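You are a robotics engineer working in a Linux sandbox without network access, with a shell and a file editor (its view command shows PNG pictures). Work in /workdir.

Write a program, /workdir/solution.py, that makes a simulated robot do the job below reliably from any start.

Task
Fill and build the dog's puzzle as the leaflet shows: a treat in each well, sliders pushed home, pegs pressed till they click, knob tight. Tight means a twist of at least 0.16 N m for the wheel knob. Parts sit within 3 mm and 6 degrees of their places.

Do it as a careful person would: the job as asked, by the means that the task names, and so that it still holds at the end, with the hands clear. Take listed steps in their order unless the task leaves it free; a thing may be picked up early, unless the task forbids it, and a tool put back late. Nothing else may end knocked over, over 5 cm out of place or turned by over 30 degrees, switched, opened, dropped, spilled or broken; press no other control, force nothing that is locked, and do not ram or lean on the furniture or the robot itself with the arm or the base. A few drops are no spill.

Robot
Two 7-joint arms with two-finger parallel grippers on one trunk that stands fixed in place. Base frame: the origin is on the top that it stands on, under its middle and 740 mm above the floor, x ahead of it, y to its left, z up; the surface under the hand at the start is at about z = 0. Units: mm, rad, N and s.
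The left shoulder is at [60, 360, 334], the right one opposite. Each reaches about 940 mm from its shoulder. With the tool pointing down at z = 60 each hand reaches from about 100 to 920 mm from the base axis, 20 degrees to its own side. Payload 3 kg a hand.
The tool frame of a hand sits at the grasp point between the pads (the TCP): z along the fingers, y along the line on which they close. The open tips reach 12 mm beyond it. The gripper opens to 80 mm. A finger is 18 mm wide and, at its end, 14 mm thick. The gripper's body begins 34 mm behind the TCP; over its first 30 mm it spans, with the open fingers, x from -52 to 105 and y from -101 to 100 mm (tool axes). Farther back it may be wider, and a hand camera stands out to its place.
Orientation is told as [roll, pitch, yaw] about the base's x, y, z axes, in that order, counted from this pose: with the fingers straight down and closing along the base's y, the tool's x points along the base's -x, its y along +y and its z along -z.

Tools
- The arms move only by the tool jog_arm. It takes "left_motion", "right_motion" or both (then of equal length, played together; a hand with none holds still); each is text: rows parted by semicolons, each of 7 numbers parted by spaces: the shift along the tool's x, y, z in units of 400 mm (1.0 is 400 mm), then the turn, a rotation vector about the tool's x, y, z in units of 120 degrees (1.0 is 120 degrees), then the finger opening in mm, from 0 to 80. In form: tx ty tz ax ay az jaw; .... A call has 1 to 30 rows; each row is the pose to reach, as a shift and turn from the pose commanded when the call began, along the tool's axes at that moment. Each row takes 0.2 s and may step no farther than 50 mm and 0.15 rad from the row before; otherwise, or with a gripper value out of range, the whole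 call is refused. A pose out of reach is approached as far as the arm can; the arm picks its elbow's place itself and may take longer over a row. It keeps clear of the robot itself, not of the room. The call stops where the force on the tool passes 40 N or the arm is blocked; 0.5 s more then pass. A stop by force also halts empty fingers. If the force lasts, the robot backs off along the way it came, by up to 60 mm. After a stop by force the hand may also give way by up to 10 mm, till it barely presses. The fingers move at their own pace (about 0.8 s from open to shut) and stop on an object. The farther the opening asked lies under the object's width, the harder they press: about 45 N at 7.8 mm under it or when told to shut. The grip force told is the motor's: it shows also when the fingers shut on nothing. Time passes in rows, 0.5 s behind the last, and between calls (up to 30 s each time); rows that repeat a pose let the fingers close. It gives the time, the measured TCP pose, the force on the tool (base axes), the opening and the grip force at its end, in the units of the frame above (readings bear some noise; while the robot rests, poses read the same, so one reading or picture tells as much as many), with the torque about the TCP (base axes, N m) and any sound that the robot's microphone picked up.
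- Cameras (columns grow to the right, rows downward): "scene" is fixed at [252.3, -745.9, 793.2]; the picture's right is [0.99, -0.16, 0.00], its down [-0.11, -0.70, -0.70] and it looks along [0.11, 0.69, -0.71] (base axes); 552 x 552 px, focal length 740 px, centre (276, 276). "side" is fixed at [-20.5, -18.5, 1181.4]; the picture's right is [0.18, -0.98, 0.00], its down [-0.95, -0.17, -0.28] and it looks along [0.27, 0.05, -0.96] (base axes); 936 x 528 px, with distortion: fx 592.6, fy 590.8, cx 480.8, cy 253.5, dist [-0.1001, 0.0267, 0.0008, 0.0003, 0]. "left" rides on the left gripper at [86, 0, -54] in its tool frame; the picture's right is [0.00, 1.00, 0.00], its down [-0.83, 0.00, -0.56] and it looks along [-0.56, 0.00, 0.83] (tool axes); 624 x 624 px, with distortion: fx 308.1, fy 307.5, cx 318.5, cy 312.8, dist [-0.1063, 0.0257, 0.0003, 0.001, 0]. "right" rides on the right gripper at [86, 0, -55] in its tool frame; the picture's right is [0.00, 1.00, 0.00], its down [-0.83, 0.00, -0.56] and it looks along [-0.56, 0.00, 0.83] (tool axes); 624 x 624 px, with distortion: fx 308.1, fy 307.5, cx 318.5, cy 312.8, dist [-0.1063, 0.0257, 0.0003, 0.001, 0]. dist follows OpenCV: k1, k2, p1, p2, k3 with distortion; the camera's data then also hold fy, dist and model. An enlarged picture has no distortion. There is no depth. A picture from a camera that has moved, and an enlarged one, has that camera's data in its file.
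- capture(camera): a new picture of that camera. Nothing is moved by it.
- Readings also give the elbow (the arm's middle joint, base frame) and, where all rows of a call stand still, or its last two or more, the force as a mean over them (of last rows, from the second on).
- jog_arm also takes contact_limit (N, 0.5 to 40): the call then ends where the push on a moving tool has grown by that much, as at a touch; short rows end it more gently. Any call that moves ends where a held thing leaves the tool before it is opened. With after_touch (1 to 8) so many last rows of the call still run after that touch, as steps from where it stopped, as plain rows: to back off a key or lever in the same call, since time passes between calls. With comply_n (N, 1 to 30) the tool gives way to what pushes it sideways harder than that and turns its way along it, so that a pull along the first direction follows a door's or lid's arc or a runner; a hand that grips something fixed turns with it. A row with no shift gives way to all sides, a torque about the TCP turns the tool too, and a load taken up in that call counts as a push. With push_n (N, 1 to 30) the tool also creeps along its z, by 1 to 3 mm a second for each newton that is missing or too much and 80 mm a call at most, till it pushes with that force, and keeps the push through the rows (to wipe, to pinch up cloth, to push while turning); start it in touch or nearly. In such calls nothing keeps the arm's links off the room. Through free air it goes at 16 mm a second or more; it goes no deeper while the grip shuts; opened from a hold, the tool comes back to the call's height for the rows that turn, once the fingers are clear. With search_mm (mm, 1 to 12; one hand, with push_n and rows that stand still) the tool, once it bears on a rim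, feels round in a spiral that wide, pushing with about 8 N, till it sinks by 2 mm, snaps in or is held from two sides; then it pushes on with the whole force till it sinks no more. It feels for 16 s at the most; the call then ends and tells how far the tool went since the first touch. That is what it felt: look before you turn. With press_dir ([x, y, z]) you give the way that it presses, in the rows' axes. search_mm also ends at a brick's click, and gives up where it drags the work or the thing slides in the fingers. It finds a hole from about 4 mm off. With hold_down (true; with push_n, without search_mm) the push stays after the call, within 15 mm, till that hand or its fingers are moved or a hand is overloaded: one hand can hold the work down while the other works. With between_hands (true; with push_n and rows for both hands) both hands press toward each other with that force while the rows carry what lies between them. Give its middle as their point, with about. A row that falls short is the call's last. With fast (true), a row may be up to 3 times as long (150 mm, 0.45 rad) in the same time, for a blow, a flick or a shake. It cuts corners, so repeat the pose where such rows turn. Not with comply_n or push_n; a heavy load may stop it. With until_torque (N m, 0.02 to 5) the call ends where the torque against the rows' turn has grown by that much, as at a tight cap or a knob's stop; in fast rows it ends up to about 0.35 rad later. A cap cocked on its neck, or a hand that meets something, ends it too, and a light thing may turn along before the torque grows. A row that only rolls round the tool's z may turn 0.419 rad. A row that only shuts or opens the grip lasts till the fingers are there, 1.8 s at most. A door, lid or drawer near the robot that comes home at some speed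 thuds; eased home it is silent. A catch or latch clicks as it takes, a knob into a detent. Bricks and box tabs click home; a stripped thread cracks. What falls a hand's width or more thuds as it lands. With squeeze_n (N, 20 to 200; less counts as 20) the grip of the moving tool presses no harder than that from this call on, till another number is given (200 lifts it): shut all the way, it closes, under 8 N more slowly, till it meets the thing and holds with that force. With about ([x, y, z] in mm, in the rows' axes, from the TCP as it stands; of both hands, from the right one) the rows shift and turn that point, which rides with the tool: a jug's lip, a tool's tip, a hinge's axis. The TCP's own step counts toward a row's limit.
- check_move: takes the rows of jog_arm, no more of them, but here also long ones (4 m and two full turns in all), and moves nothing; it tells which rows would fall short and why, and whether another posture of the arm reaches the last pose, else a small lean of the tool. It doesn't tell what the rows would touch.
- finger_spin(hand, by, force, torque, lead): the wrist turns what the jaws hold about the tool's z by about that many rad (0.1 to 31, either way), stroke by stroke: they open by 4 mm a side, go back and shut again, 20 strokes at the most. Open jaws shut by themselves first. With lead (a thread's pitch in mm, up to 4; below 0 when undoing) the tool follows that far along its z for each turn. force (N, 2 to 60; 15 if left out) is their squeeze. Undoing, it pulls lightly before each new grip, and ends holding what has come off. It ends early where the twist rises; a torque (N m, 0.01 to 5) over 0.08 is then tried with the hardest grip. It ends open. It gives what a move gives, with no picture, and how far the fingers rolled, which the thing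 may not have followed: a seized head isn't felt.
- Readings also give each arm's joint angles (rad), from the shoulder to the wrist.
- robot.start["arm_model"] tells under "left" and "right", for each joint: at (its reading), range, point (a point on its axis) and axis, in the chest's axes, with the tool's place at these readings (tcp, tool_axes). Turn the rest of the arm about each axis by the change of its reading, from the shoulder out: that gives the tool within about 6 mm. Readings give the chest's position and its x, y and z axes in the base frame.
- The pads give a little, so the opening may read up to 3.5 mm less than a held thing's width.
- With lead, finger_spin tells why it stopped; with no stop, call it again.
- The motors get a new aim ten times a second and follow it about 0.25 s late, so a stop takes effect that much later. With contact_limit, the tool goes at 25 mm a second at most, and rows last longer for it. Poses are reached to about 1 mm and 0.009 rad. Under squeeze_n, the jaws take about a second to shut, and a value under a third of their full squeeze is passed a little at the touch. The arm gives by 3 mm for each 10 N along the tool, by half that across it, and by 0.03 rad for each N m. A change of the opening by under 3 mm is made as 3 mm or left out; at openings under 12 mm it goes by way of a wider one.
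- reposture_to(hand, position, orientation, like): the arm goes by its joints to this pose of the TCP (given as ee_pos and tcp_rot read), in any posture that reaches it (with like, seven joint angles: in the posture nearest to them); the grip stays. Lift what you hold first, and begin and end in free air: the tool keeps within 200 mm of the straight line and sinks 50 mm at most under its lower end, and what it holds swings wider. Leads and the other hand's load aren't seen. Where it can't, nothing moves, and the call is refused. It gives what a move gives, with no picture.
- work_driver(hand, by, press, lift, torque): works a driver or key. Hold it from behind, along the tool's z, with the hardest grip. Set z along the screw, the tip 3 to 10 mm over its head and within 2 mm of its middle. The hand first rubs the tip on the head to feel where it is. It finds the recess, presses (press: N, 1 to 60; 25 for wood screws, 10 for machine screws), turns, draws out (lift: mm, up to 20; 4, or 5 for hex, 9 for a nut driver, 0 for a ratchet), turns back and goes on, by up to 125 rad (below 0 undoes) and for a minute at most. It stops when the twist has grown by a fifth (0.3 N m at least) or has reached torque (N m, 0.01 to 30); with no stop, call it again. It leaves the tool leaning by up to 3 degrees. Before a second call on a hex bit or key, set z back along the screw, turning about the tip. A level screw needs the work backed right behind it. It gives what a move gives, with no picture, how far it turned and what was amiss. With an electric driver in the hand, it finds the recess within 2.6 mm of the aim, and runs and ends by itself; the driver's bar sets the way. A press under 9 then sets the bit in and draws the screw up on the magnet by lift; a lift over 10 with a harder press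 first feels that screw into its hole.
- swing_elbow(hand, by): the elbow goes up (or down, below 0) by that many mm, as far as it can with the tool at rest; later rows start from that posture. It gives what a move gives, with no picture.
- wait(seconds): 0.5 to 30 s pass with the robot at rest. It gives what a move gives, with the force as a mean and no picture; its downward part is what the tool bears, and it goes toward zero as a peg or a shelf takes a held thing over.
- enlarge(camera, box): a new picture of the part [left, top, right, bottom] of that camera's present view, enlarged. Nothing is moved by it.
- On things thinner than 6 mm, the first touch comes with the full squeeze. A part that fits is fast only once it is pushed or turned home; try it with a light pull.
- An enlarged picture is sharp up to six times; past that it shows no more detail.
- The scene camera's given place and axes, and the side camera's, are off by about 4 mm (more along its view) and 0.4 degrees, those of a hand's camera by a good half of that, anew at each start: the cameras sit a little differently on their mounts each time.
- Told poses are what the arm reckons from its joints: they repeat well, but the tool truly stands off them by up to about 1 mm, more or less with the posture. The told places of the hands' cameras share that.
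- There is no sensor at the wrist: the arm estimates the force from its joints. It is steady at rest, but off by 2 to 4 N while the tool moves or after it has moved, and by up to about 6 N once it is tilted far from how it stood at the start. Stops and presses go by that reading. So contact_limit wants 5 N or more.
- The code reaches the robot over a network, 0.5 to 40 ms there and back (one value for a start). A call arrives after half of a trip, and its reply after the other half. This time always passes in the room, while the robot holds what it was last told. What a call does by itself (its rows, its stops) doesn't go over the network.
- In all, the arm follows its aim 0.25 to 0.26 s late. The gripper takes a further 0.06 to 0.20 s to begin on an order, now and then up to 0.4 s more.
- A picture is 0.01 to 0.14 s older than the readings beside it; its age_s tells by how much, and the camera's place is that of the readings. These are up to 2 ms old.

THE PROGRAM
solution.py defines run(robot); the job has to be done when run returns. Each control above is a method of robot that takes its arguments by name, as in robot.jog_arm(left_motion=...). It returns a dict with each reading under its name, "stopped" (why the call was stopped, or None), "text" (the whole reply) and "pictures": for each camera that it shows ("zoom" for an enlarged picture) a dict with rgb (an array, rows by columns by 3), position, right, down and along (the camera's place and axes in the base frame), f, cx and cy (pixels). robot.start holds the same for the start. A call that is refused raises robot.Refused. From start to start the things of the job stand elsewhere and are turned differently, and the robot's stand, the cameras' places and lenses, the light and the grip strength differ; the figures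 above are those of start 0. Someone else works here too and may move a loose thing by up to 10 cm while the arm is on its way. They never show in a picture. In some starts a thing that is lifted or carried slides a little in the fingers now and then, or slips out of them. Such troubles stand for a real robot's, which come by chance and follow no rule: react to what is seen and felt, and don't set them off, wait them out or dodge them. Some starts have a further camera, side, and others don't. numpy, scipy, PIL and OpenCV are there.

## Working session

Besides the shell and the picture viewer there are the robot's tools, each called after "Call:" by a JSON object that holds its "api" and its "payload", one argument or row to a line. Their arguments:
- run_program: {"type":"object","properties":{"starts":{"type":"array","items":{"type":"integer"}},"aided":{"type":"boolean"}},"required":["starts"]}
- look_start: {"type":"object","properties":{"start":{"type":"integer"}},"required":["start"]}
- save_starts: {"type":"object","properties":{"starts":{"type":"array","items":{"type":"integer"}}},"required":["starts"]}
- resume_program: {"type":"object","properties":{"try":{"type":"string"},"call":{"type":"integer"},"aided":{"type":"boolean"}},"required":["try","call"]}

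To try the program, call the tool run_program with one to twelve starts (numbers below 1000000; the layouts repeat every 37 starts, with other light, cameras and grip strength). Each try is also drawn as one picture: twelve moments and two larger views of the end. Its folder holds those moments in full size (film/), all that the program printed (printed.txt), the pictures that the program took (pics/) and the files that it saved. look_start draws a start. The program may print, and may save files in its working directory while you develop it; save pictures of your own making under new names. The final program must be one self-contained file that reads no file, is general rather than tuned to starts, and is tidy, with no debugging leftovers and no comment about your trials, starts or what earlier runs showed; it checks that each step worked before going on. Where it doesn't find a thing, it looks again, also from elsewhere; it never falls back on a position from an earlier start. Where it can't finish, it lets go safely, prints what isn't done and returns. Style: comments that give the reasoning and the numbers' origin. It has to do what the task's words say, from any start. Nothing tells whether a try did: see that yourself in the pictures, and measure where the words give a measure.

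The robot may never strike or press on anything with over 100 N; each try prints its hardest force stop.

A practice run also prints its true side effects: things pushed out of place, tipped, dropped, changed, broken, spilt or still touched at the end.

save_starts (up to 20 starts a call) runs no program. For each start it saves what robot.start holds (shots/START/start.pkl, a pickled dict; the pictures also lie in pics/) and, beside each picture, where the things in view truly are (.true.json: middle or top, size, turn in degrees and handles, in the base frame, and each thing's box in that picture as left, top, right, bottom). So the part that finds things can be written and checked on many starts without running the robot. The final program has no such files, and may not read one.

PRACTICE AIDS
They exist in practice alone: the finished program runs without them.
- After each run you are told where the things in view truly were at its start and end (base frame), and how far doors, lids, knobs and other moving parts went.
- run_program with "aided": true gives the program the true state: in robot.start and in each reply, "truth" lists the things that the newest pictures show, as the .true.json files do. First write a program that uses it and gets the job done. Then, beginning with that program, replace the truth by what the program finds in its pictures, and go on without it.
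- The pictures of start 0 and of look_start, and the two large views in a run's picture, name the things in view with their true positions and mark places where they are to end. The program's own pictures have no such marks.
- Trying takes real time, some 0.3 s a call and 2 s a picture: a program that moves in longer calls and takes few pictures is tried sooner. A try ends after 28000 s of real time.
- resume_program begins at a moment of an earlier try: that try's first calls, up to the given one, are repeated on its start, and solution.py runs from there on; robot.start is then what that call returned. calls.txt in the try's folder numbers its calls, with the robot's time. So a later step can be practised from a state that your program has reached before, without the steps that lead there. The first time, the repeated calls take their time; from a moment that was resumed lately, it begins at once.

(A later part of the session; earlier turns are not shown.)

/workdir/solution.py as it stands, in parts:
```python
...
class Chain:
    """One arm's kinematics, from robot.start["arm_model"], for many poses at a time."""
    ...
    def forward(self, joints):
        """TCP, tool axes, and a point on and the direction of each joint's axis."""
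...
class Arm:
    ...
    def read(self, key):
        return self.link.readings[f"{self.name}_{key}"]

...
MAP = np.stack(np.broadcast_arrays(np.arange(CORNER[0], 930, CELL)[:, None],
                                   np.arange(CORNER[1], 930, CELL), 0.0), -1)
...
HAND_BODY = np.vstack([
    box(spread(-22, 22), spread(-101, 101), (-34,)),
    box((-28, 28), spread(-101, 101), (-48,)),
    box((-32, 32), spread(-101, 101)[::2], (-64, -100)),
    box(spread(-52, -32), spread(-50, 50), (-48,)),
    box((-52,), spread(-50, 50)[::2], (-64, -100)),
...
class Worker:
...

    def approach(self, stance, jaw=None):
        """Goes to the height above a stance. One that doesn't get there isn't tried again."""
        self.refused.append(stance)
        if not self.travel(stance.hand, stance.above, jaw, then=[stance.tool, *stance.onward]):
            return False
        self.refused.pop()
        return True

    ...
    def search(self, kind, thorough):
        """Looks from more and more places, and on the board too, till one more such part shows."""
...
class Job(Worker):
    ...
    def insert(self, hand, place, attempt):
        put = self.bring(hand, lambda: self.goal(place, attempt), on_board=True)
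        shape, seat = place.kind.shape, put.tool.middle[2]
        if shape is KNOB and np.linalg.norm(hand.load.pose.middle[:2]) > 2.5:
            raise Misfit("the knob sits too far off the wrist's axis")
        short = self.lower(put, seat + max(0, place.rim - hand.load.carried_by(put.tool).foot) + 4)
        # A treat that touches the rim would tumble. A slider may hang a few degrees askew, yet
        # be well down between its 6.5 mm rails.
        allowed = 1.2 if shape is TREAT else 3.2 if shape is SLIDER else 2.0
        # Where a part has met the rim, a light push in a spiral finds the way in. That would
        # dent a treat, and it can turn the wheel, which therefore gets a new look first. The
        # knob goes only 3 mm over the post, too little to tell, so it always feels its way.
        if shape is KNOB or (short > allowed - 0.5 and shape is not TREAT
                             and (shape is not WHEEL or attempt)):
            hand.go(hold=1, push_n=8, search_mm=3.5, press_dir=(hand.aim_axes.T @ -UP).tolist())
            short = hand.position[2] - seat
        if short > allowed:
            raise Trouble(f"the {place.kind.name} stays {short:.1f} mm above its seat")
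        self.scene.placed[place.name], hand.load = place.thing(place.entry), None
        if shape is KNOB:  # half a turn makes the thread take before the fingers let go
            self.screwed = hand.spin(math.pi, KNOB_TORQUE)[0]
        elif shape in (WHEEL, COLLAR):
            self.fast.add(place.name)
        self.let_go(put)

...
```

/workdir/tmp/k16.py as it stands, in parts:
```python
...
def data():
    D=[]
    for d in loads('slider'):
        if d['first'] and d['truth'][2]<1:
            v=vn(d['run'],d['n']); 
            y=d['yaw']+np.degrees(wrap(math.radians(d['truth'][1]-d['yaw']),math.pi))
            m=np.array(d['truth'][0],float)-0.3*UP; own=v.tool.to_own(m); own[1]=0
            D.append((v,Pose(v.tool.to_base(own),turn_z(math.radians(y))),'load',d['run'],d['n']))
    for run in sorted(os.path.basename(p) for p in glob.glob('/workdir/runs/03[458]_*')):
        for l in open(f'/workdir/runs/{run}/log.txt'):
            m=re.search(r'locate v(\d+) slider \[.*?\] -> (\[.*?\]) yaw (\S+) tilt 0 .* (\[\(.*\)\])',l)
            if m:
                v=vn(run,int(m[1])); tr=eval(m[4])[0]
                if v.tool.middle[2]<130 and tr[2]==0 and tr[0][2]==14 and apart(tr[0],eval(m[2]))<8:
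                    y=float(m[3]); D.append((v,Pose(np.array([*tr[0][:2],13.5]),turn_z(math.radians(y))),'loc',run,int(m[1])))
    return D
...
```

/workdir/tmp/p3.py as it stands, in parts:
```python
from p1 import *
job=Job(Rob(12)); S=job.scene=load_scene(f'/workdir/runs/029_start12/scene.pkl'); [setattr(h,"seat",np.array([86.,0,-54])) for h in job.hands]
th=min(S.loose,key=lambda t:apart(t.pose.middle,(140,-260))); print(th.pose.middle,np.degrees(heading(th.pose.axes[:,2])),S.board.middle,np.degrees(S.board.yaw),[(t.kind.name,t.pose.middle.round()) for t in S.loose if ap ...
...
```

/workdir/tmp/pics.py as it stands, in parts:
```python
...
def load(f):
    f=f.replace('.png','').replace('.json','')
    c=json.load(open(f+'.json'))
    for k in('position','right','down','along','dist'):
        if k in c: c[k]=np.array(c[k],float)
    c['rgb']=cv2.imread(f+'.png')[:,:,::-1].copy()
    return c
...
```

View /workdir/runs/039_start379/film.png

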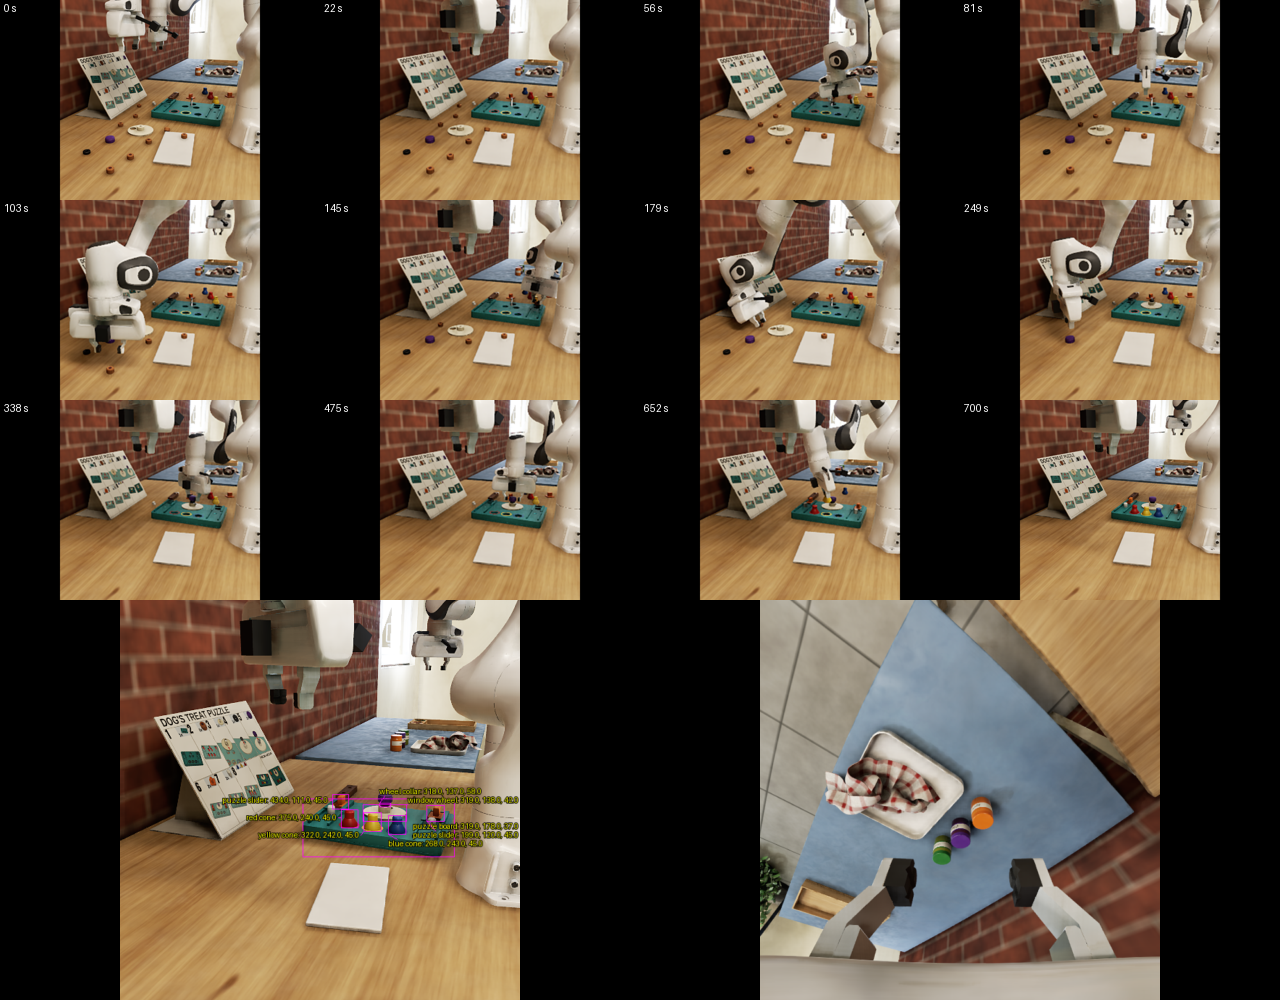

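```bash
cd /workdir; cat > tmp/kn.py <<'E'
import re,glob,pickle,sys,numpy as np
sys.path.insert(0,'/workdir')
import solution as S
for d in sorted(glob.glob('runs/03[4589]_start*')):
    L=open(d+'/log.txt').read().split('\n')
    sc=pickle.load(open(d+'/scene.pkl','rb'))
    T=np.unpackbits(sc['table'])[:S.MAP.shape[0]*S.MAP.shape[1]].reshape(S.MAP.shape[:2])
    xs=S.MAP[...,0][T>0]
    on=False; out=[]; last=None
    for l in L:
        if '==== knob attempt 0' in l and not out: on=True
        elif '====' in l and 'knob' not in l: on=False
        if on:
            if 'approach' in l and ' ok ' in l: last=(l.split()[3] if l.split()[0]=='[' else l.split()[2], re.search(r'q (\[.*\])',l)[1].replace(' ',''))
            if 'search_mm' in l: out.append(('ins',last,re.search(r'touch: (\[.*?\])',l)[1].replace(' ','') if 'touch: [' in l else '', 'STOP' if 'passed its limit' in l else ''))
            if "'by': 7.5" in l and (not out or out[-1][0]!='tight'): out.append(('tight',last))
            if 'passed its limit' in l and 'search_mm' not in l: out.append('STOP')
    print(d[5:],'xmax',np.percentile(xs,99.9).round(),'board',sc['board'][0][:2].round(),*[' '.join(map(str,o)) if isinstance(o,tuple) else o for o in out])
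E
python3 tmp/kn.py | sed "s/'//g" | cut -c1-230; grep -c untwisted runs/03[4589]_start*/log.txt | grep -v ':0'; python3 - <<'E'
import pickle
s=pickle.load(open('/workdir/shots/0/start.pkl','rb'))
print(s['arm_model']['left'])
E
```

```text
034_start381 xmax 846.0 board [ 314. -122.] ins (right, [0.1,-0.2,0.8,2.8,0.3,0.5,-1.0]) [0.0,0.0,-0.1]  tight (right, [0.1,-0.2,0.8,2.8,0.3,0.5,-0.9])
034_start382 xmax 849.0 board [ 363. -135.] ins (left, [0.7,0.3,0.3,2.2,-0.1,0.6,1.6]) [-2.5,2.6,-0.5]  tight (left, [0.1,0.4,0.9,2.2,-0.5,0.7,-1.3])
034_start393 xmax 795.0 board [338. -81.] ins (right, [0.5,-0.0,0.2,2.7,0.0,0.5,-0.3]) [0.0,-0.1,0.0]  tight (right, [0.4,-0.0,0.3,2.7,0.0,0.5,-0.3])
034_start405 xmax 846.0 board [370. 167.] ins (left, [-0.3,-0.1,0.8,2.7,0.2,0.5,0.9]) [-0.1,0.0,0.0]  tight (left, [-1.4,0.2,1.9,2.7,-0.4,0.5,-1.6])
035_start383 xmax 843.0 board [ 416. -146.] ins (left, [0.9,0.5,-0.0,1.9,0.0,0.8,1.7]) [-3.2,2.7,-0.8]  tight (left, [0.3,0.6,0.6,1.9,-0.5,0.8,-1.2])
035_start384 xmax 843.0 board [ 364. -244.] ins (left, [1.0,0.7,0.1,1.6,-0.1,0.9,1.1]) [-0.4,0.3,-0.1]  tight (left, [0.5,0.8,0.6,1.6,-0.5,1.0,-1.5])
035_start385 xmax 846.0 board [ 379. -136.] ins (left, [0.7,0.4,0.2,2.0,-0.1,0.7,0.8]) [-0.6,0.7,-2.5]  tight (left, [0.7,0.5,0.2,2.0,-0.2,0.7,-1.6])
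035_start386 xmax 849.0 board [ 317. -156.] ins (left, [0.3,0.4,0.8,2.2,-0.4,0.7,0.8]) [-0.6,1.0,0.0]  tight (left, [0.6,0.3,0.5,2.3,-0.2,0.6,-1.6])
035_start388 xmax 846.0 board [392. -29.] ins (right, [0.5,0.2,0.2,2.4,-0.0,0.6,0.8]) [0.0,0.0,0.0]  tight (right, [0.9,0.2,-0.2,2.4,0.1,0.6,0.7])
035_start389 xmax 846.0 board [379. 265.] ins (left, [-0.3,-0.2,0.6,2.8,0.2,0.5,-0.4]) [-1.7,-1.3,-0.1]  tight (left, [-0.5,-0.2,0.8,2.8,0.3,0.5,-3.6])
035_start391 xmax 849.0 board [401. 171.] ins (left, [0.2,-0.0,0.2,2.7,0.0,0.5,0.5]) [-0.1,0.0,0.0]  tight (left, [-0.4,0.0,0.9,2.7,-0.0,0.5,-1.9])
035_start392 xmax 846.0 board [339. 124.] ins (left, [0.6,-0.2,-0.0,2.9,-0.0,0.5,0.3]) [-1.0,0.5,0.0]  tight (right, [0.8,0.4,0.3,2.0,-0.2,0.7,-0.4])
038_start395 xmax 849.0 board [240. -54.] ins (right, [0.3,-0.1,0.8,2.8,0.2,0.5,-0.6]) [-0.5,-1.4,-2.5]  tight (right, [0.3,-0.1,0.8,2.7,0.2,0.5,-0.6])
038_start396 xmax 846.0 board [409. -25.] ins (left, [0.4,0.3,0.3,2.2,-0.2,0.6,-0.9]) [0.1,0.3,-2.6]  tight (left, [0.4,0.3,0.4,2.2,-0.2,0.6,-0.9])
038_start397 xmax 849.0 board [375.  66.] ins (left, [0.3,0.1,0.3,2.5,-0.0,0.5,-1.1]) [-0.6,0.8,-2.7]  tight (left, [0.3,0.1,0.4,2.5,-0.1,0.5,-1.1])
038_start398 xmax 846.0 board [ 400. -141.] ins (left, [0.7,0.5,0.2,1.9,-0.2,0.8,0.2]) [-2.3,3.6,-0.1]  tight (left, [0.7,0.5,0.2,1.9,-0.1,0.7,-1.6])
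038_start399 xmax 849.0 board [404. -74.] ins (left, [1.0,0.3,-0.2,2.1,0.1,0.7,1.0]) [-0.1,0.0,-0.1]  tight (left, [0.3,0.4,0.6,2.1,-0.4,0.7,-1.5])
038_start400 xmax 855.0 board [ 321. -178.] ins (left, [0.9,0.5,0.3,1.9,-0.2,0.8,1.5]) [-0.9,0.5,-2.8]  tight (left, [0.8,0.5,0.4,1.9,-0.3,0.8,-1.6])
038_start401 xmax 843.0 board [386. -30.] ins (left, [0.5,0.3,0.4,2.3,-0.2,0.6,1.7]) [0.0,0.0,0.0]  tight (left, [-0.1,0.4,0.9,2.3,-0.5,0.7,-1.2])
038_start403 xmax 798.0 board [378.  30.] ins (left, [0.3,-0.0,0.6,2.6,0.0,0.5,-1.5]) [-0.6,2.1,-0.2]  tight (left, [0.2,0.0,0.7,2.7,-0.0,0.5,-1.5])
039_start370 xmax 846.0 board [388.  17.] ins (left, [1.0,0.2,-0.3,2.4,0.1,0.6,-1.1]) [-0.4,1.7,-3.6]  tight (left, [0.5,0.2,0.2,2.4,-0.1,0.6,-1.0])
039_start375 xmax 843.0 board [ 332. -187.] ins (left, [1.2,0.4,-0.1,2.1,0.0,0.7,0.8]) [-0.5,0.8,-2.4]  tight (left, [0.4,0.4,0.7,2.1,-0.4,0.7,-1.5])
039_start376 xmax 846.0 board [388.  68.] ins (left, [0.8,0.1,-0.1,2.5,0.0,0.5,-0.4]) [0.0,0.3,-2.5]  tight (left, [0.1,0.1,0.6,2.5,-0.1,0.5,-1.6])
039_start379 xmax 846.0 board [325. 164.] ins (left, [-0.1,-0.3,1.0,2.8,0.5,0.5,0.4]) [-6.8,3.7,-5.0] STOP STOP STOP tight (right, [0.8,0.3,0.3,2.2,-0.2,0.7,-0.9])
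039_start387 xmax 846.0 board [ 274. -167.] ins (left, [0.8,0.5,0.4,2.0,-0.2,0.7,0.8]) [-0.2,1.2,-2.6]  tight (left, [0.9,0.4,0.3,2.0,-0.2,0.7,-1.5])
039_start394 xmax 846.0 board [247. -23.] ins (left, [0.5,-0.1,0.6,2.7,0.1,0.5,-0.3]) [-1.0,1.4,-2.6]  tight (left, [-1.0,0.1,2.0,2.7,-0.3,0.5,-1.6])
039_start402 xmax 846.0 board [244.  -4.] ins (left, [0.6,-0.2,0.5,2.8,0.1,0.5,1.5]) [-1.3,0.4,-2.4]  tight (left, [0.2,-0.2,0.9,2.8,0.3,0.5,-1.8])
039_start404 xmax 849.0 board [388. 171.] ins (left, [0.2,-0.0,0.3,2.7,0.0,0.5,-1.9]) [-0.5,1.1,-2.6]  tight (left, [-0.2,-0.0,0.7,2.7,0.1,0.5,-1.9])
039_start406 xmax 846.0 board [422. -51.] ins (right, [0.2,0.2,0.5,2.4,-0.2,0.6,1.6]) [-0.1,0.0,-0.1]  tight (right, [1.1,0.2,-0.4,2.4,0.2,0.6,1.3])
runs/035_start389/log.txt:1
runs/038_start399/log.txt:1
runs/038_start400/log.txt:1
runs/039_start379/log.txt:1
{'at': [-0.07557, -0.19705, 0.0171, 2.45638, 0.00436, 0.88191, -0.06178], 'range': [[-2.86234, 2.86234], [-1.72788, 1.72788], [-2.86234, 2.86234], [0.10472, 3.03687], [-2.86234, 2.86234], [-0.57596, 3.12414], [-3.64774, 2.07694]], 'point': [[60.0, 360.0, 0.0], [60.0, 360.0, 0.0], [-1.7, 355.3, 309.9], [79.1, 360.0, 326.1], [427.4, 381.1, 145.8], [427.4, 381.1, 145.8], [515.2, 386.6, 38.8]], 'axis': [[0.0, 0.0, -1.0], [-0.0755, 0.9971, 0.0], [0.1952, 0.0148, -0.9806], [-0.0588, 0.9983, 0.0034], [-0.7707, -0.0475, 0.6354], [-0.0615, 0.9981, 0.0], [-0.0003, 0.0, 1.0]], 'slides': [False, False, False, False, False, False, False], 'tcp': [515.3, 386.6, -61.2], 'tool_axes': [[-1.0, 0.0003, -0.0003], [0.0003, 1.0, 0.0], [0.0003, 0.0, -1.0]]}
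```

```bash
cd /workdir; cat src/g_scene.py; sed -n 1,143p src/c_shapes.py | grep -n "MAST\|MAP\|CELL\|CORNER"
```

```text
# ---------------------------------------------------------------------------------------------
# The table, seen from above
# ---------------------------------------------------------------------------------------------

CELL = 3.0
CORNER = np.array([-90.0, -930.0])  # the maps cover all that the arms can reach
MAP = np.stack(np.broadcast_arrays(np.arange(CORNER[0], 930, CELL)[:, None],
                                   np.arange(CORNER[1], 930, CELL), 0.0), -1)


def from_above(view, height, hidden=()):
    """A view's materials on the map, as if all lay at this height; 0 where it doesn't see."""
    labels = view.labels.copy()
    for body in hidden:
        view.cover(labels, body, 0)
    points = MAP + height * UP
    labels = cv2.remap(labels, view.project(points).astype(np.float32), None, cv2.INTER_NEAREST)
    away = points - view.camera.middle
    return labels * (np.hypot(away[..., 0], away[..., 1]) < -2 * away[..., 2])  # up to 63 degrees


def stencil(half_x, half_y=None, yaw=0.0):
    """A filter for a disc or an oblong: the mean inside, less that in a 12 mm rim round it."""
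    count = math.ceil((math.hypot(half_x, half_y or 0) + 15) / CELL)
    x, y = np.mgrid[-count:count + 1, -count:count + 1] * CELL
    if half_y is None:
        outside = np.hypot(x, y) - half_x
    else:
        c, s = math.cos(yaw), math.sin(yaw)
        outside = np.maximum(abs(c * x + s * y) - half_x, abs(c * y - s * x) - half_y)
    inner, rim = outside <= 0, (outside > 3) & (outside <= 15)
    return (inner / inner.sum() - rim / rim.sum()).astype(np.float32)


def best_oblong(image, half_x, half_y, yaws):
    """The score, place and yaw of the oblong that stands out most in a map."""
    best = (-1.0, None, None)
    for yaw in yaws:
        scores = cv2.filter2D(image.astype(np.float32), -1, stencil(half_x, half_y, yaw),
                              borderType=cv2.BORDER_CONSTANT)
        cell = np.unravel_index(scores.argmax(), scores.shape)
        if scores[cell] > best[0]:
            best = (scores[cell], MAP[cell], yaw)
    return best


def merged(views, height, materials, hidden=()):
    """On the map, 1 where the views see these materials and -1 where any of them sees wood.

    Wood wins, since a tall thing hides a different stretch of it from each viewpoint.
    """
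    maps = np.array([from_above(view, height, hidden) for view in views])
    return np.where(made_of(maps, "wood").any(0), -1, made_of(maps, *materials).any(0))


def drum(x, y, radius, top):
    return np.vstack([circle(x, y, z, radius)[0] for z in (0, top)])


TALL = 250.0  # whatever reaches this height counts as endless
# The robot's own parts that stand on the table: the mast's foot, plate and pole, and each
# arm's column with its base plate.
MAST_PLATE = box((-115, 73), (-26, 26), (87, 109))  # it overhangs the table
ROBOT_BODIES = [drum(0, 0, 54, 60), drum(0, 0, 46, 90), MAST_PLATE,
                box((-90, 22), (-24, 24), (0, TALL)),
                *(drum(60, y, 84, TALL) for y in (-360, 360)),
                *(box((-90, 60), (y - 105, y + 105), (0, 110)) for y in (-360, 360))]


def board_bodies():
    bodies = [BOARD.hull, drum(*POST, 4.5, POST_TOP)]
    for x in CHANNELS:
        bodies.append(box((x - 26, x + 26), (84, 89), (0, 40.6)))
        for side in (-1, 1):
            bodies += [box((x + side * 20.6, x + side * 26), (-91, 5), (0, 37.5)),
                       box((x + side * 15.3, x + side * 26), (4, 89), (0, 40.6))]
    return bodies


BOARD_BODIES = board_bodies()


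class Scene:
    """What is known of the things on the table."""

    def __init__(self):
        self.table = None  # on the map
        self.board = None  # a Pose with its origin on the table top
        self.pad = self.rack = None
        self.leaflet = []
        self.loose = []
        self.placed = {}  # the name of a place -> the Thing there, in the board's frame

    def placed_things(self, without=()):
        return [thing.carried_by(self.board) for thing in self.placed.values()
                if thing not in without]

    def board_bodies(self, without=()):
        return [self.board.to_base(body) for body in BOARD_BODIES] + [
            body for thing in self.placed_things(without) for body in thing.bodies()]

    def bodies(self, without=()):
        flats = [pose.to_base(box(*zip(shape.hull.min(0), shape.hull.max(0))))
                 for pose, shape in ((self.pad, PAD), (self.rack, RACK)) if pose]
        return ROBOT_BODIES + self.leaflet + flats + self.board_bodies(without) + [
            body for thing in self.loose if thing not in without for body in thing.bodies()]

    def higher_than(self, height):
        """What stands on the board, from this height up: it may hide what lies lower."""
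        return [np.maximum(body, [-np.inf, -np.inf, max(height, BOARD_TOP)])
                for body in self.board_bodies()[1:] if body[:, 2].max() > height + 1]

    def missing(self, kind):
        known = self.loose + list(self.placed.values())
        return kind.count - sum(thing.kind is kind for thing in known)

    def twin(self, thing):
        """Whether a thing that is already known takes up the same room."""
        return any(np.linalg.norm(other.pose.middle - thing.pose.middle) < 12
                   for other in self.loose + self.placed_things() if other.kind is thing.kind)

    def floors(self, place):
        """The heights that a thing may rest on here, the likeliest first."""
        def over(pose, shape):
            return pose and (abs(pose.to_own(place)[:2]) < shape.hull.max(0)[:2]).all()

        if over(self.board, BOARD):
            # The top itself; the rails and the wheel's disc; a cone's well; the wheel's hub.
            return [BOARD_TOP, BOARD_TOP + 6, BOARD_TOP - 7, BOARD_TOP + WHEEL.height]
        if over(self.rack, RACK):
            return [RACK.height, 8.7, 0.0]
        discs = [thing.foot + 5.4 for thing in self.loose
                 if thing.kind.shape is WHEEL and apart(thing.pose.middle, place) < WHEEL.radius]
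        # The pad and the collar, on which a treat may sit, are both about 8.7 mm thick.
        return discs + ([8.7, 0.0] if over(self.pad, PAD) else [0.0, 8.7])

    def find_table(self, views):
        """The table is the convex hull of the largest stretch of wood."""
        wood = (merged(views, 0, ()) < 0).astype(np.uint8)
        wood = cv2.morphologyEx(wood, cv2.MORPH_OPEN, np.ones((15, 15), np.uint8))
        stretches = cv2.findContours(wood, cv2.RETR_EXTERNAL, cv2.CHAIN_APPROX_SIMPLE)[0]
        large = [stretch for stretch in stretches if cv2.contourArea(stretch) * CELL ** 2 > 4e4]
        if not large:
            raise Trouble("the table is not seen")
        self.table = cv2.fillConvexPoly(np.zeros_like(wood), cv2.convexHull(np.vstack(large)), 1)
        robot, seen = np.searchsorted(MAP[:, 0, 0], (0, 150))  # the views end short of the robot
        self.table[robot:seen] |= self.table[seen]

    def fit_board(self, views, board, covers=()):
        """The board's pose and score, fitted with all that stands on it masked out."""
        covers = [*covers, *(board.to_base(body) for thing in self.placed.values()
                             for body in thing.bodies() if thing.kind.name != "treat")]
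        return fit_board(views, board, covers)

    def find_board(self, views, covers=()):
        """Looks for the board anywhere; its wells and rails tell which way round it lies."""
        teal = merged(views, BOARD_TOP, ("teal",), covers) * self.table
        strength, place, yaw = best_oblong(teal, 155, 105, np.radians(np.arange(0, 180, 5)))
        board, score = max((self.fit_board(views, Pose(place, turn_z(yaw + flip)), covers)
                            for flip in (0, math.pi)), key=lambda fitted: fitted[1])
        if strength < 0.6 or score < 0.3:
            raise Trouble("the board is not seen")
        self.board = board

    def find_leaflet(self, views):
        """The leaflet is a card of 420 by 297 mm that leans back at 55 degrees.

        It hides at least 180 mm of the table behind its foot, which nothing else that is pale does.
        """
        card = merged(views, 0, ("pale", "teal"), ROBOT_BODIES + self.board_bodies()) > 0
        strength, place, yaw = best_oblong(np.where(card, 1, -1) * self.table, 90, 210,
                                           np.radians(np.arange(-30, 31, 3)))
        foot = Pose(place - 90 * level(yaw), turn_z(yaw))
        self.leaflet = [foot.to_base(box((x - 8, 190), (-220, 220), (0, (x + 10) * 1.43)))
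                        for x in range(0, 170, 10)] if strength > 0.8 else []

    def find_flat(self, views, shape, *materials):
        hidden = ROBOT_BODIES + self.leaflet + self.board_bodies()
        image = merged(views, shape.height, materials, hidden) * self.table
        strength, place, yaw = best_oblong(image, *shape.hull.max(0)[:2],
                                           np.radians(np.arange(0, 180, 6)))
        start = Pose(place + shape.height / 2 * UP, turn_z(yaw))
        return fit(views, shape, start, LEVEL_FREEDOM, (8, 3))[0] if strength > 1.0 else None

    def find_fixtures(self, views):
        """The leaflet, the pad and the pegs' rack take no part, but are in the hands' way."""
        self.find_leaflet(views)
        self.pad = self.find_flat(views, PAD, "pale") or self.pad
        self.rack = self.find_flat(views, RACK, "rack", "treat") or self.rack

    def sightings(self, view, kind, on_board):
        """Places where a view shows a patch like this kind's, the clearest first."""
        hidden = ROBOT_BODIES + self.leaflet
        for thing in self.loose + self.placed_things():
            # The wheel and the collar are flat, so that another part may sit on them.
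            if thing.kind.shape not in (WHEEL, COLLAR) or thing.kind.materials == kind.materials:
                hidden += thing.bodies()
        if not on_board:
            hidden += self.board_bodies()
        for pose, shape, material in ((self.pad, PAD, "pale"), (self.rack, RACK, "treat")):
            if pose and kind.materials[0] == material:  # it would pass for this kind
                hidden.append(pose.to_base(shape.hull + 2 * np.sign(shape.hull)))
        height = kind.shape.height / 2
        materials = kind.materials if kind.name == "slider" else kind.materials[:1]  # it shines
        image = made_of(from_above(view, height, hidden), *materials)
        scores = cv2.filter2D(image.astype(np.float32), -1, stencil(kind.shape.radius))
        scores *= cv2.erode(self.table, np.ones((9, 9), np.uint8))
        places = []
        while scores.max() > (0.2 if kind.name == "collar" else 0.35):  # the collar is a ring
            row, column = np.unravel_index(scores.argmax(), scores.shape)
            cv2.circle(scores, (int(column), int(row)), int(1.6 * kind.shape.radius / CELL), 0, -1)
            pixel = view.project(MAP[row, column] + height * UP)
            places.append(view.on_level(pixel, height + self.floors(MAP[row, column])[0])[0])
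        return places

    def shows_treat(self, view, place):
        """Whether a well holds a treat. A ring of 6 mm lies on its top, wherever it sits."""
        ring = circle(*place.home[:2], TREAT_TOP, 6)[0]
        return share(view, self.board.to_base(ring), *SHADED_TREAT) > 0.5

    def note_fallen_treats(self, view):
        """A treat that slips from the fingers over a well may land in it."""
        for place in PLACES:
            if (place.kind.shape is TREAT and place.name not in self.placed
                    and self.missing(place.kind) > 0 and self.shows_treat(view, place)):
                self.placed[place.name] = place.thing(place.home)

    def forget_gone(self, view):
        """Drops the things in whose place the view shows the bare table or pad."""
        for thing in list(self.loose):
            if view.shows(thing.pose.to_base(thing.kind.shape.hull[::8])) > 0.9:
                labels = view.labels[thing.outline(view) > 0]
                on_pad = thing.foot > 3 and "pale" not in thing.kind.materials
                bare = ("wood", "pale") if on_pad else ("wood",)  # an arm in the way is pale, too
                own = made_of(labels, *thing.kind.materials)
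                if len(labels) > 50 and made_of(labels, *bare).mean() > 0.7 and own.mean() < 0.1:
                    self.loose.remove(thing)
```

```bash
cd /workdir; grep -h "  untwist " runs/*/log.txt | sed 's/^\[[^]]*\] *untwist //' | sort | uniq > tmp/untw.txt; wc -l tmp/untw.txt; cat tmp/untw.txt | head -50; cat > tmp/px.py <<'E'
import glob,json,numpy as np
best={}
for f in glob.glob('/workdir/shots/*/pics/*.true.json'):
    T=json.load(open(f)); T=T if isinstance(T,list) else T.get('things',T)
    s=int(f.split('/')[3])%37
    for t in T:
        if any(k in t['name'] for k in('treat','cone','peg','slider','wheel','knob','collar')):
            c=t['centre']; 
            if c[0]>best.get(s,(0,))[0]: best[s]=(c[0],c[1],t['name'])
print(sorted(best.values())[-8:])
E
python3 tmp/px.py
```

```text
23 tmp/untw.txt
left [-1.1, 0.0, 2.2, 2.3, -0.7, 1.3, -0.9]
left [-1.7, 0.3, 2.4, 2.5, -0.3, 0.9, -2.0]
left [-2.8, 0.8, 2.2, 2.4, -0.7, 1.3, 0.6]
left [-2.8, 0.9, 2.1, 2.4, -0.7, 1.4, 0.6]
left [0.0, -0.5, 0.8, 2.8, 0.5, 0.7, -3.3]
left [0.0, -0.5, 1.1, 2.7, 0.6, 0.8, -2.2]
left [0.0, 0.3, 1.1, 2.0, -0.3, 1.3, -1.4]
left [0.2, -0.2, 0.4, 2.5, 1.0, 1.0, 1.1]
left [0.2, 0.6, 1.0, 1.7, -0.6, 1.2, -0.5]
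left [0.3, -0.0, 0.9, 2.5, 0.4, 1.3, -2.7]
left [0.3, -0.2, 0.4, 2.5, 1.0, 1.0, 1.1]
left [0.3, -0.4, -1.0, 2.7, -0.1, 1.5, 0.3]
left [0.4, 1.2, 0.9, 1.0, 0.1, 1.4, 0.1]
left [0.6, 1.4, 1.2, 1.2, -0.7, 0.9, 2.0]
left [0.6, 1.5, 1.3, 1.2, -0.9, 1.0, 2.0]
left [0.7, 1.4, 1.4, 0.9, -0.8, 1.4, 1.8]
right [-0.7, 0.5, 2.0, 2.7, -0.5, 1.6, -2.9]
right [-1.2, 0.6, 2.1, 2.8, -0.7, 1.6, -0.0]
right [-1.8, -0.0, 2.3, 2.4, 0.1, 1.0, 0.2]
right [0.5, -0.5, -0.8, 2.9, 0.3, 0.6, -1.7]
right [0.9, -0.6, -0.7, 2.7, 0.0, 1.2, -2.1]
right [2.0, 0.6, -2.2, 2.8, 1.2, 1.1, -2.3]
right [2.1, 0.4, -2.1, 2.7, 0.8, 1.2, -2.7]
[(634.0, 409.0, 'window wheel'), (638.0, -343.0, 'blue cone'), (640.0, 613.0, 'round dog treat'), (643.0, 180.0, 'round dog treat'), (650.0, -315.0, 'yellow cone'), (650.0, 285.0, 'round dog treat'), (652.0, -383.0, 'red cone'), (681.0, 439.0, 'window wheel')]
```

```bash
cd /workdir; cat > tmp/ut.py <<'E'
import pickle,sys,math,glob,numpy as np
sys.path.insert(0,'/workdir')
import solution as S
st=pickle.load(open('/workdir/shots/0/start.pkl','rb'))
C={h:S.Chain(st['arm_model'][h],np.array(st['chest position'])) for h in('left','right')}
cases=[(l.split()[0],np.array(eval(l.split(' ',1)[1]))) for l in open('tmp/untw.txt')]
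def path(h,q,sl,q4,bear,groups):
    c=C[h]; slant=math.copysign(sl,q[1]); side=1 if h=='left' else -1
    home=np.array([c.sense*side*bear,slant,0,q4,0,math.pi-q4-slant,0]); out=[]
    for g in groups:
        goal=q.copy(); goal[g]=home[g]
        out.append(np.linspace(q,goal,12)[1:]); q=goal
    return out
def ev(*a):
    X=[];Z=[];Y=[]
    for h,q in cases:
        P=path(h,q,*a); r=[]
        for s in P:
            p,ax,_,_=C[h].forward(s); pts=p[:,None]+np.einsum('nij,mj->nmi',ax,np.vstack([S.HAND_BODY,[[0,0,12]]]))
            r.append(pts)
        p0,ax,_,_=C[h].forward(q[None]); x0=(p0+S.HAND_BODY@ax[0].T)[:,0].max()
        X.append(max(p[...,0].max() for p in r) ); Z.append(min(p[...,2].min() for p in r[1:])); Y.append(max(abs(p[...,1]).max() for p in r))
    return np.array(X).round(),np.array(Z).round(),np.array(Y).round()
G0=([1,3],[0,2],[4,5,6]); G1=([1,3,5],[0,2],[4,6]); G2=([1,3,5],[0,2,4],[6])
np.set_printoptions(linewidth=200,suppress=True)
for a in [(0.35,1.5,0,G0),(0.35,1.5,0,G1),(0.35,1.5,0,G2),(0.35,1.5,0.6,G1),(0.25,1.7,0,G1),(0.25,1.7,0.5,G1),(0.2,1.8,0,G2),(0.25,1.7,0.5,G2)]:
    X,Z,Y=ev(*a); print(a); print('  X',X.astype(int)); print('  Z',Z.astype(int),'Y',Y.max())
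xm=[]
for f in glob.glob('runs/0[123]*/scene.pkl'):
    sc=pickle.load(open(f,'rb'))
    try: T=np.unpackbits(sc['table'])[:S.MAP.shape[0]*S.MAP.shape[1]].reshape(S.MAP.shape[:2])
    except Exception: continue
    xm.append((int(S.MAP[...,0][T>0].max()),f.split('/')[1]))
xm.sort(); print(len(xm),xm[:12],xm[-5:])
E
python3 tmp/ut.py
```

```text
(0.35, 1.5, 0, ([1, 3], [0, 2], [4, 5, 6]))
  X [840 877 802 790 602 601 831 576 837 591 576 558 790 883 878 831 817 790 686 654 656 871 846]
  Z [357 357 357 356 672 672 357 672 357 672 672 658 350 357 357 356 349 354 502 672 672 357 357] Y 901.0
(0.35, 1.5, 0, ([1, 3, 5], [0, 2], [4, 6]))
  X [842 833 803 803 542 537 832 526 826 542 500 502 788 843 850 846 843 802 634 606 587 849 836]
  Z [357 357 357 357 632 598 357 672 357 616 672 605 357 357 357 357 357 357 426 657 641 357 357] Y 905.0
(0.35, 1.5, 0, ([1, 3, 5], [0, 2, 4], [6]))
  X [826 832 809 809 548 540 832 538 808 544 538 501 788 832 832 831 839 788 634 606 587 832 836]
  Z [357 357 357 357 630 595 357 672 357 615 672 605 357 357 357 357 357 357 425 654 641 357 357] Y 905.0
(0.35, 1.5, 0.6, ([1, 3, 5], [0, 2], [4, 6]))
  X [823 798 693 693 558 546 828 536 825 553 536 463 784 839 846 844 833 776 648 606 587 836 820]
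  Z [357 357 357 357 632 598 357 672 357 616 672 605 357 357 357 357 357 357 426 657 641 357 357] Y 944.0
(0.25, 1.7, 0, ([1, 3, 5], [0, 2], [4, 6]))
  X [811 800 769 769 633 626 800 617 797 631 617 587 755 810 817 815 811 772 635 632 635 824 806]
  Z [335 335 335 335 547 524 335 570 335 532 570 518 335 335 335 335 335 335 379 559 545 335 335] Y 883.0
(0.25, 1.7, 0.5, ([1, 3, 5], [0, 2], [4, 6]))
  X [802 784 692 692 641 634 797 638 796 635 638 554 754 811 818 814 805 761 663 632 637 810 795]
  Z [335 335 335 335 547 524 335 570 335 532 570 518 335 335 335 335 335 335 379 559 545 335 335] Y 893.0
(0.2, 1.8, 0, ([1, 3, 5], [0, 2, 4], [6]))
  X [776 781 759 759 666 658 781 657 758 662 657 619 737 781 781 781 789 737 637 658 658 781 785]
  Z [323 323 323 323 495 477 323 512 323 482 512 470 323 323 323 323 323 323 356 502 492 323 323] Y 874.0
(0.25, 1.7, 0.5, ([1, 3, 5], [0, 2, 4], [6]))
  X [792 785 720 720 639 629 795 630 781 633 629 559 753 797 796 797 803 749 663 632 637 786 773]
  Z [335 335 335 335 544 520 335 570 335 530 570 518 335 335 335 335 335 335 379 556 545 335 335] Y 885.0
86 [(795, '017_start20'), (795, '026_start20'), (795, '027_start20'), (795, '028_start2'), (795, '034_start393'), (798, '018_start20'), (798, '019_start2'), (798, '024_start20'), (798, '031_start23'), (798, '038_start403'), (801, '029_start23'), (843, '026_start1')] [(855, '018_start0'), (855, '028_start8'), (858, '019_start0'), (858, '019_start17'), (858, '038_start400')]
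```

```bash
cd /workdir; ls dev; grep -l untwist dev/t_*.py | xargs -I{} sh -c 'echo "## {}"; cat {}' | head -70; python3 - <<'E'
import re
s=open('/workdir/tmp/ut.py').read()
s=re.sub(r"for a in \[.*\]:","for a in [(0.25,1.8,0,G2),(0.25,1.85,0,G2),(0.25,1.9,0,G2),(0.3,1.8,0,G2),(0.25,1.8,0.5,G2),(0.25,1.85,0,([1,3,4,5],[0,2],[6]))]:",s)
s=s[:s.index('xm=[]')]
open('/workdir/tmp/ut2.py','w').write(s)
E
python3 tmp/ut2.py
```

```text
build.sh
m_flip.py
m_flip2.py
m_survey.py
t_cramp.py
t_drop.py
t_knob.py
t_nudge.py
t_off.py
t_peg.py
t_probe.py
t_roll.py
wrap.py
x1.py
x2.py
x3.py
x4.py
xlib.py
xsurvey.py
xutil.py
(0.25, 1.8, 0, ([1, 3, 5], [0, 2, 4], [6]))
  X [786 791 769 769 646 638 791 636 767 642 636 598 747 791 791 791 799 747 636 638 643 791 795]
  Z [297 297 297 297 506 482 297 532 297 492 532 481 297 297 297 297 297 297 341 518 507 297 297] Y 880.0
(0.25, 1.85, 0, ([1, 3, 5], [0, 2, 4], [6]))
  X [780 785 763 763 650 642 785 640 762 646 640 602 741 785 785 785 793 741 635 642 645 785 789]
  Z [278 278 278 278 487 462 278 513 278 473 513 462 278 278 278 278 278 278 322 498 488 278 278] Y 878.0
(0.25, 1.9, 0, ([1, 3, 5], [0, 2, 4], [6]))
  X [773 778 756 757 653 645 778 643 755 649 643 605 735 778 778 778 786 734 634 645 646 781 783]
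  Z [259 259 259 259 467 443 259 493 259 454 493 442 259 259 259 259 259 259 303 479 469 259 259] Y 874.0
(0.3, 1.8, 0, ([1, 3, 5], [0, 2, 4], [6]))
  X [794 799 777 777 624 616 799 615 776 621 615 577 755 799 799 799 807 755 636 622 628 799 803]
  Z [270 270 270 270 517 486 270 551 270 501 551 490 270 270 270 270 270 270 327 534 522 270 270] Y 887.0
(0.25, 1.8, 0.5, ([1, 3, 5], [0, 2, 4], [6]))
  X [786 780 713 713 650 639 788 642 774 644 641 569 745 789 787 789 796 744 665 636 646 780 768]
  Z [297 297 297 297 506 482 297 532 297 492 532 481 297 297 297 297 297 297 341 518 507 297 297] Y 880.0
(0.25, 1.85, 0, ([1, 3, 4, 5], [0, 2], [6]))
  X [779 785 765 765 650 642 785 640 760 646 640 603 741 785 785 785 793 741 635 642 645 785 789]
  Z [278 278 278 278 481 455 278 505 278 473 505 464 278 278 278 278 278 278 325 481 488 278 278] Y 825.0
```

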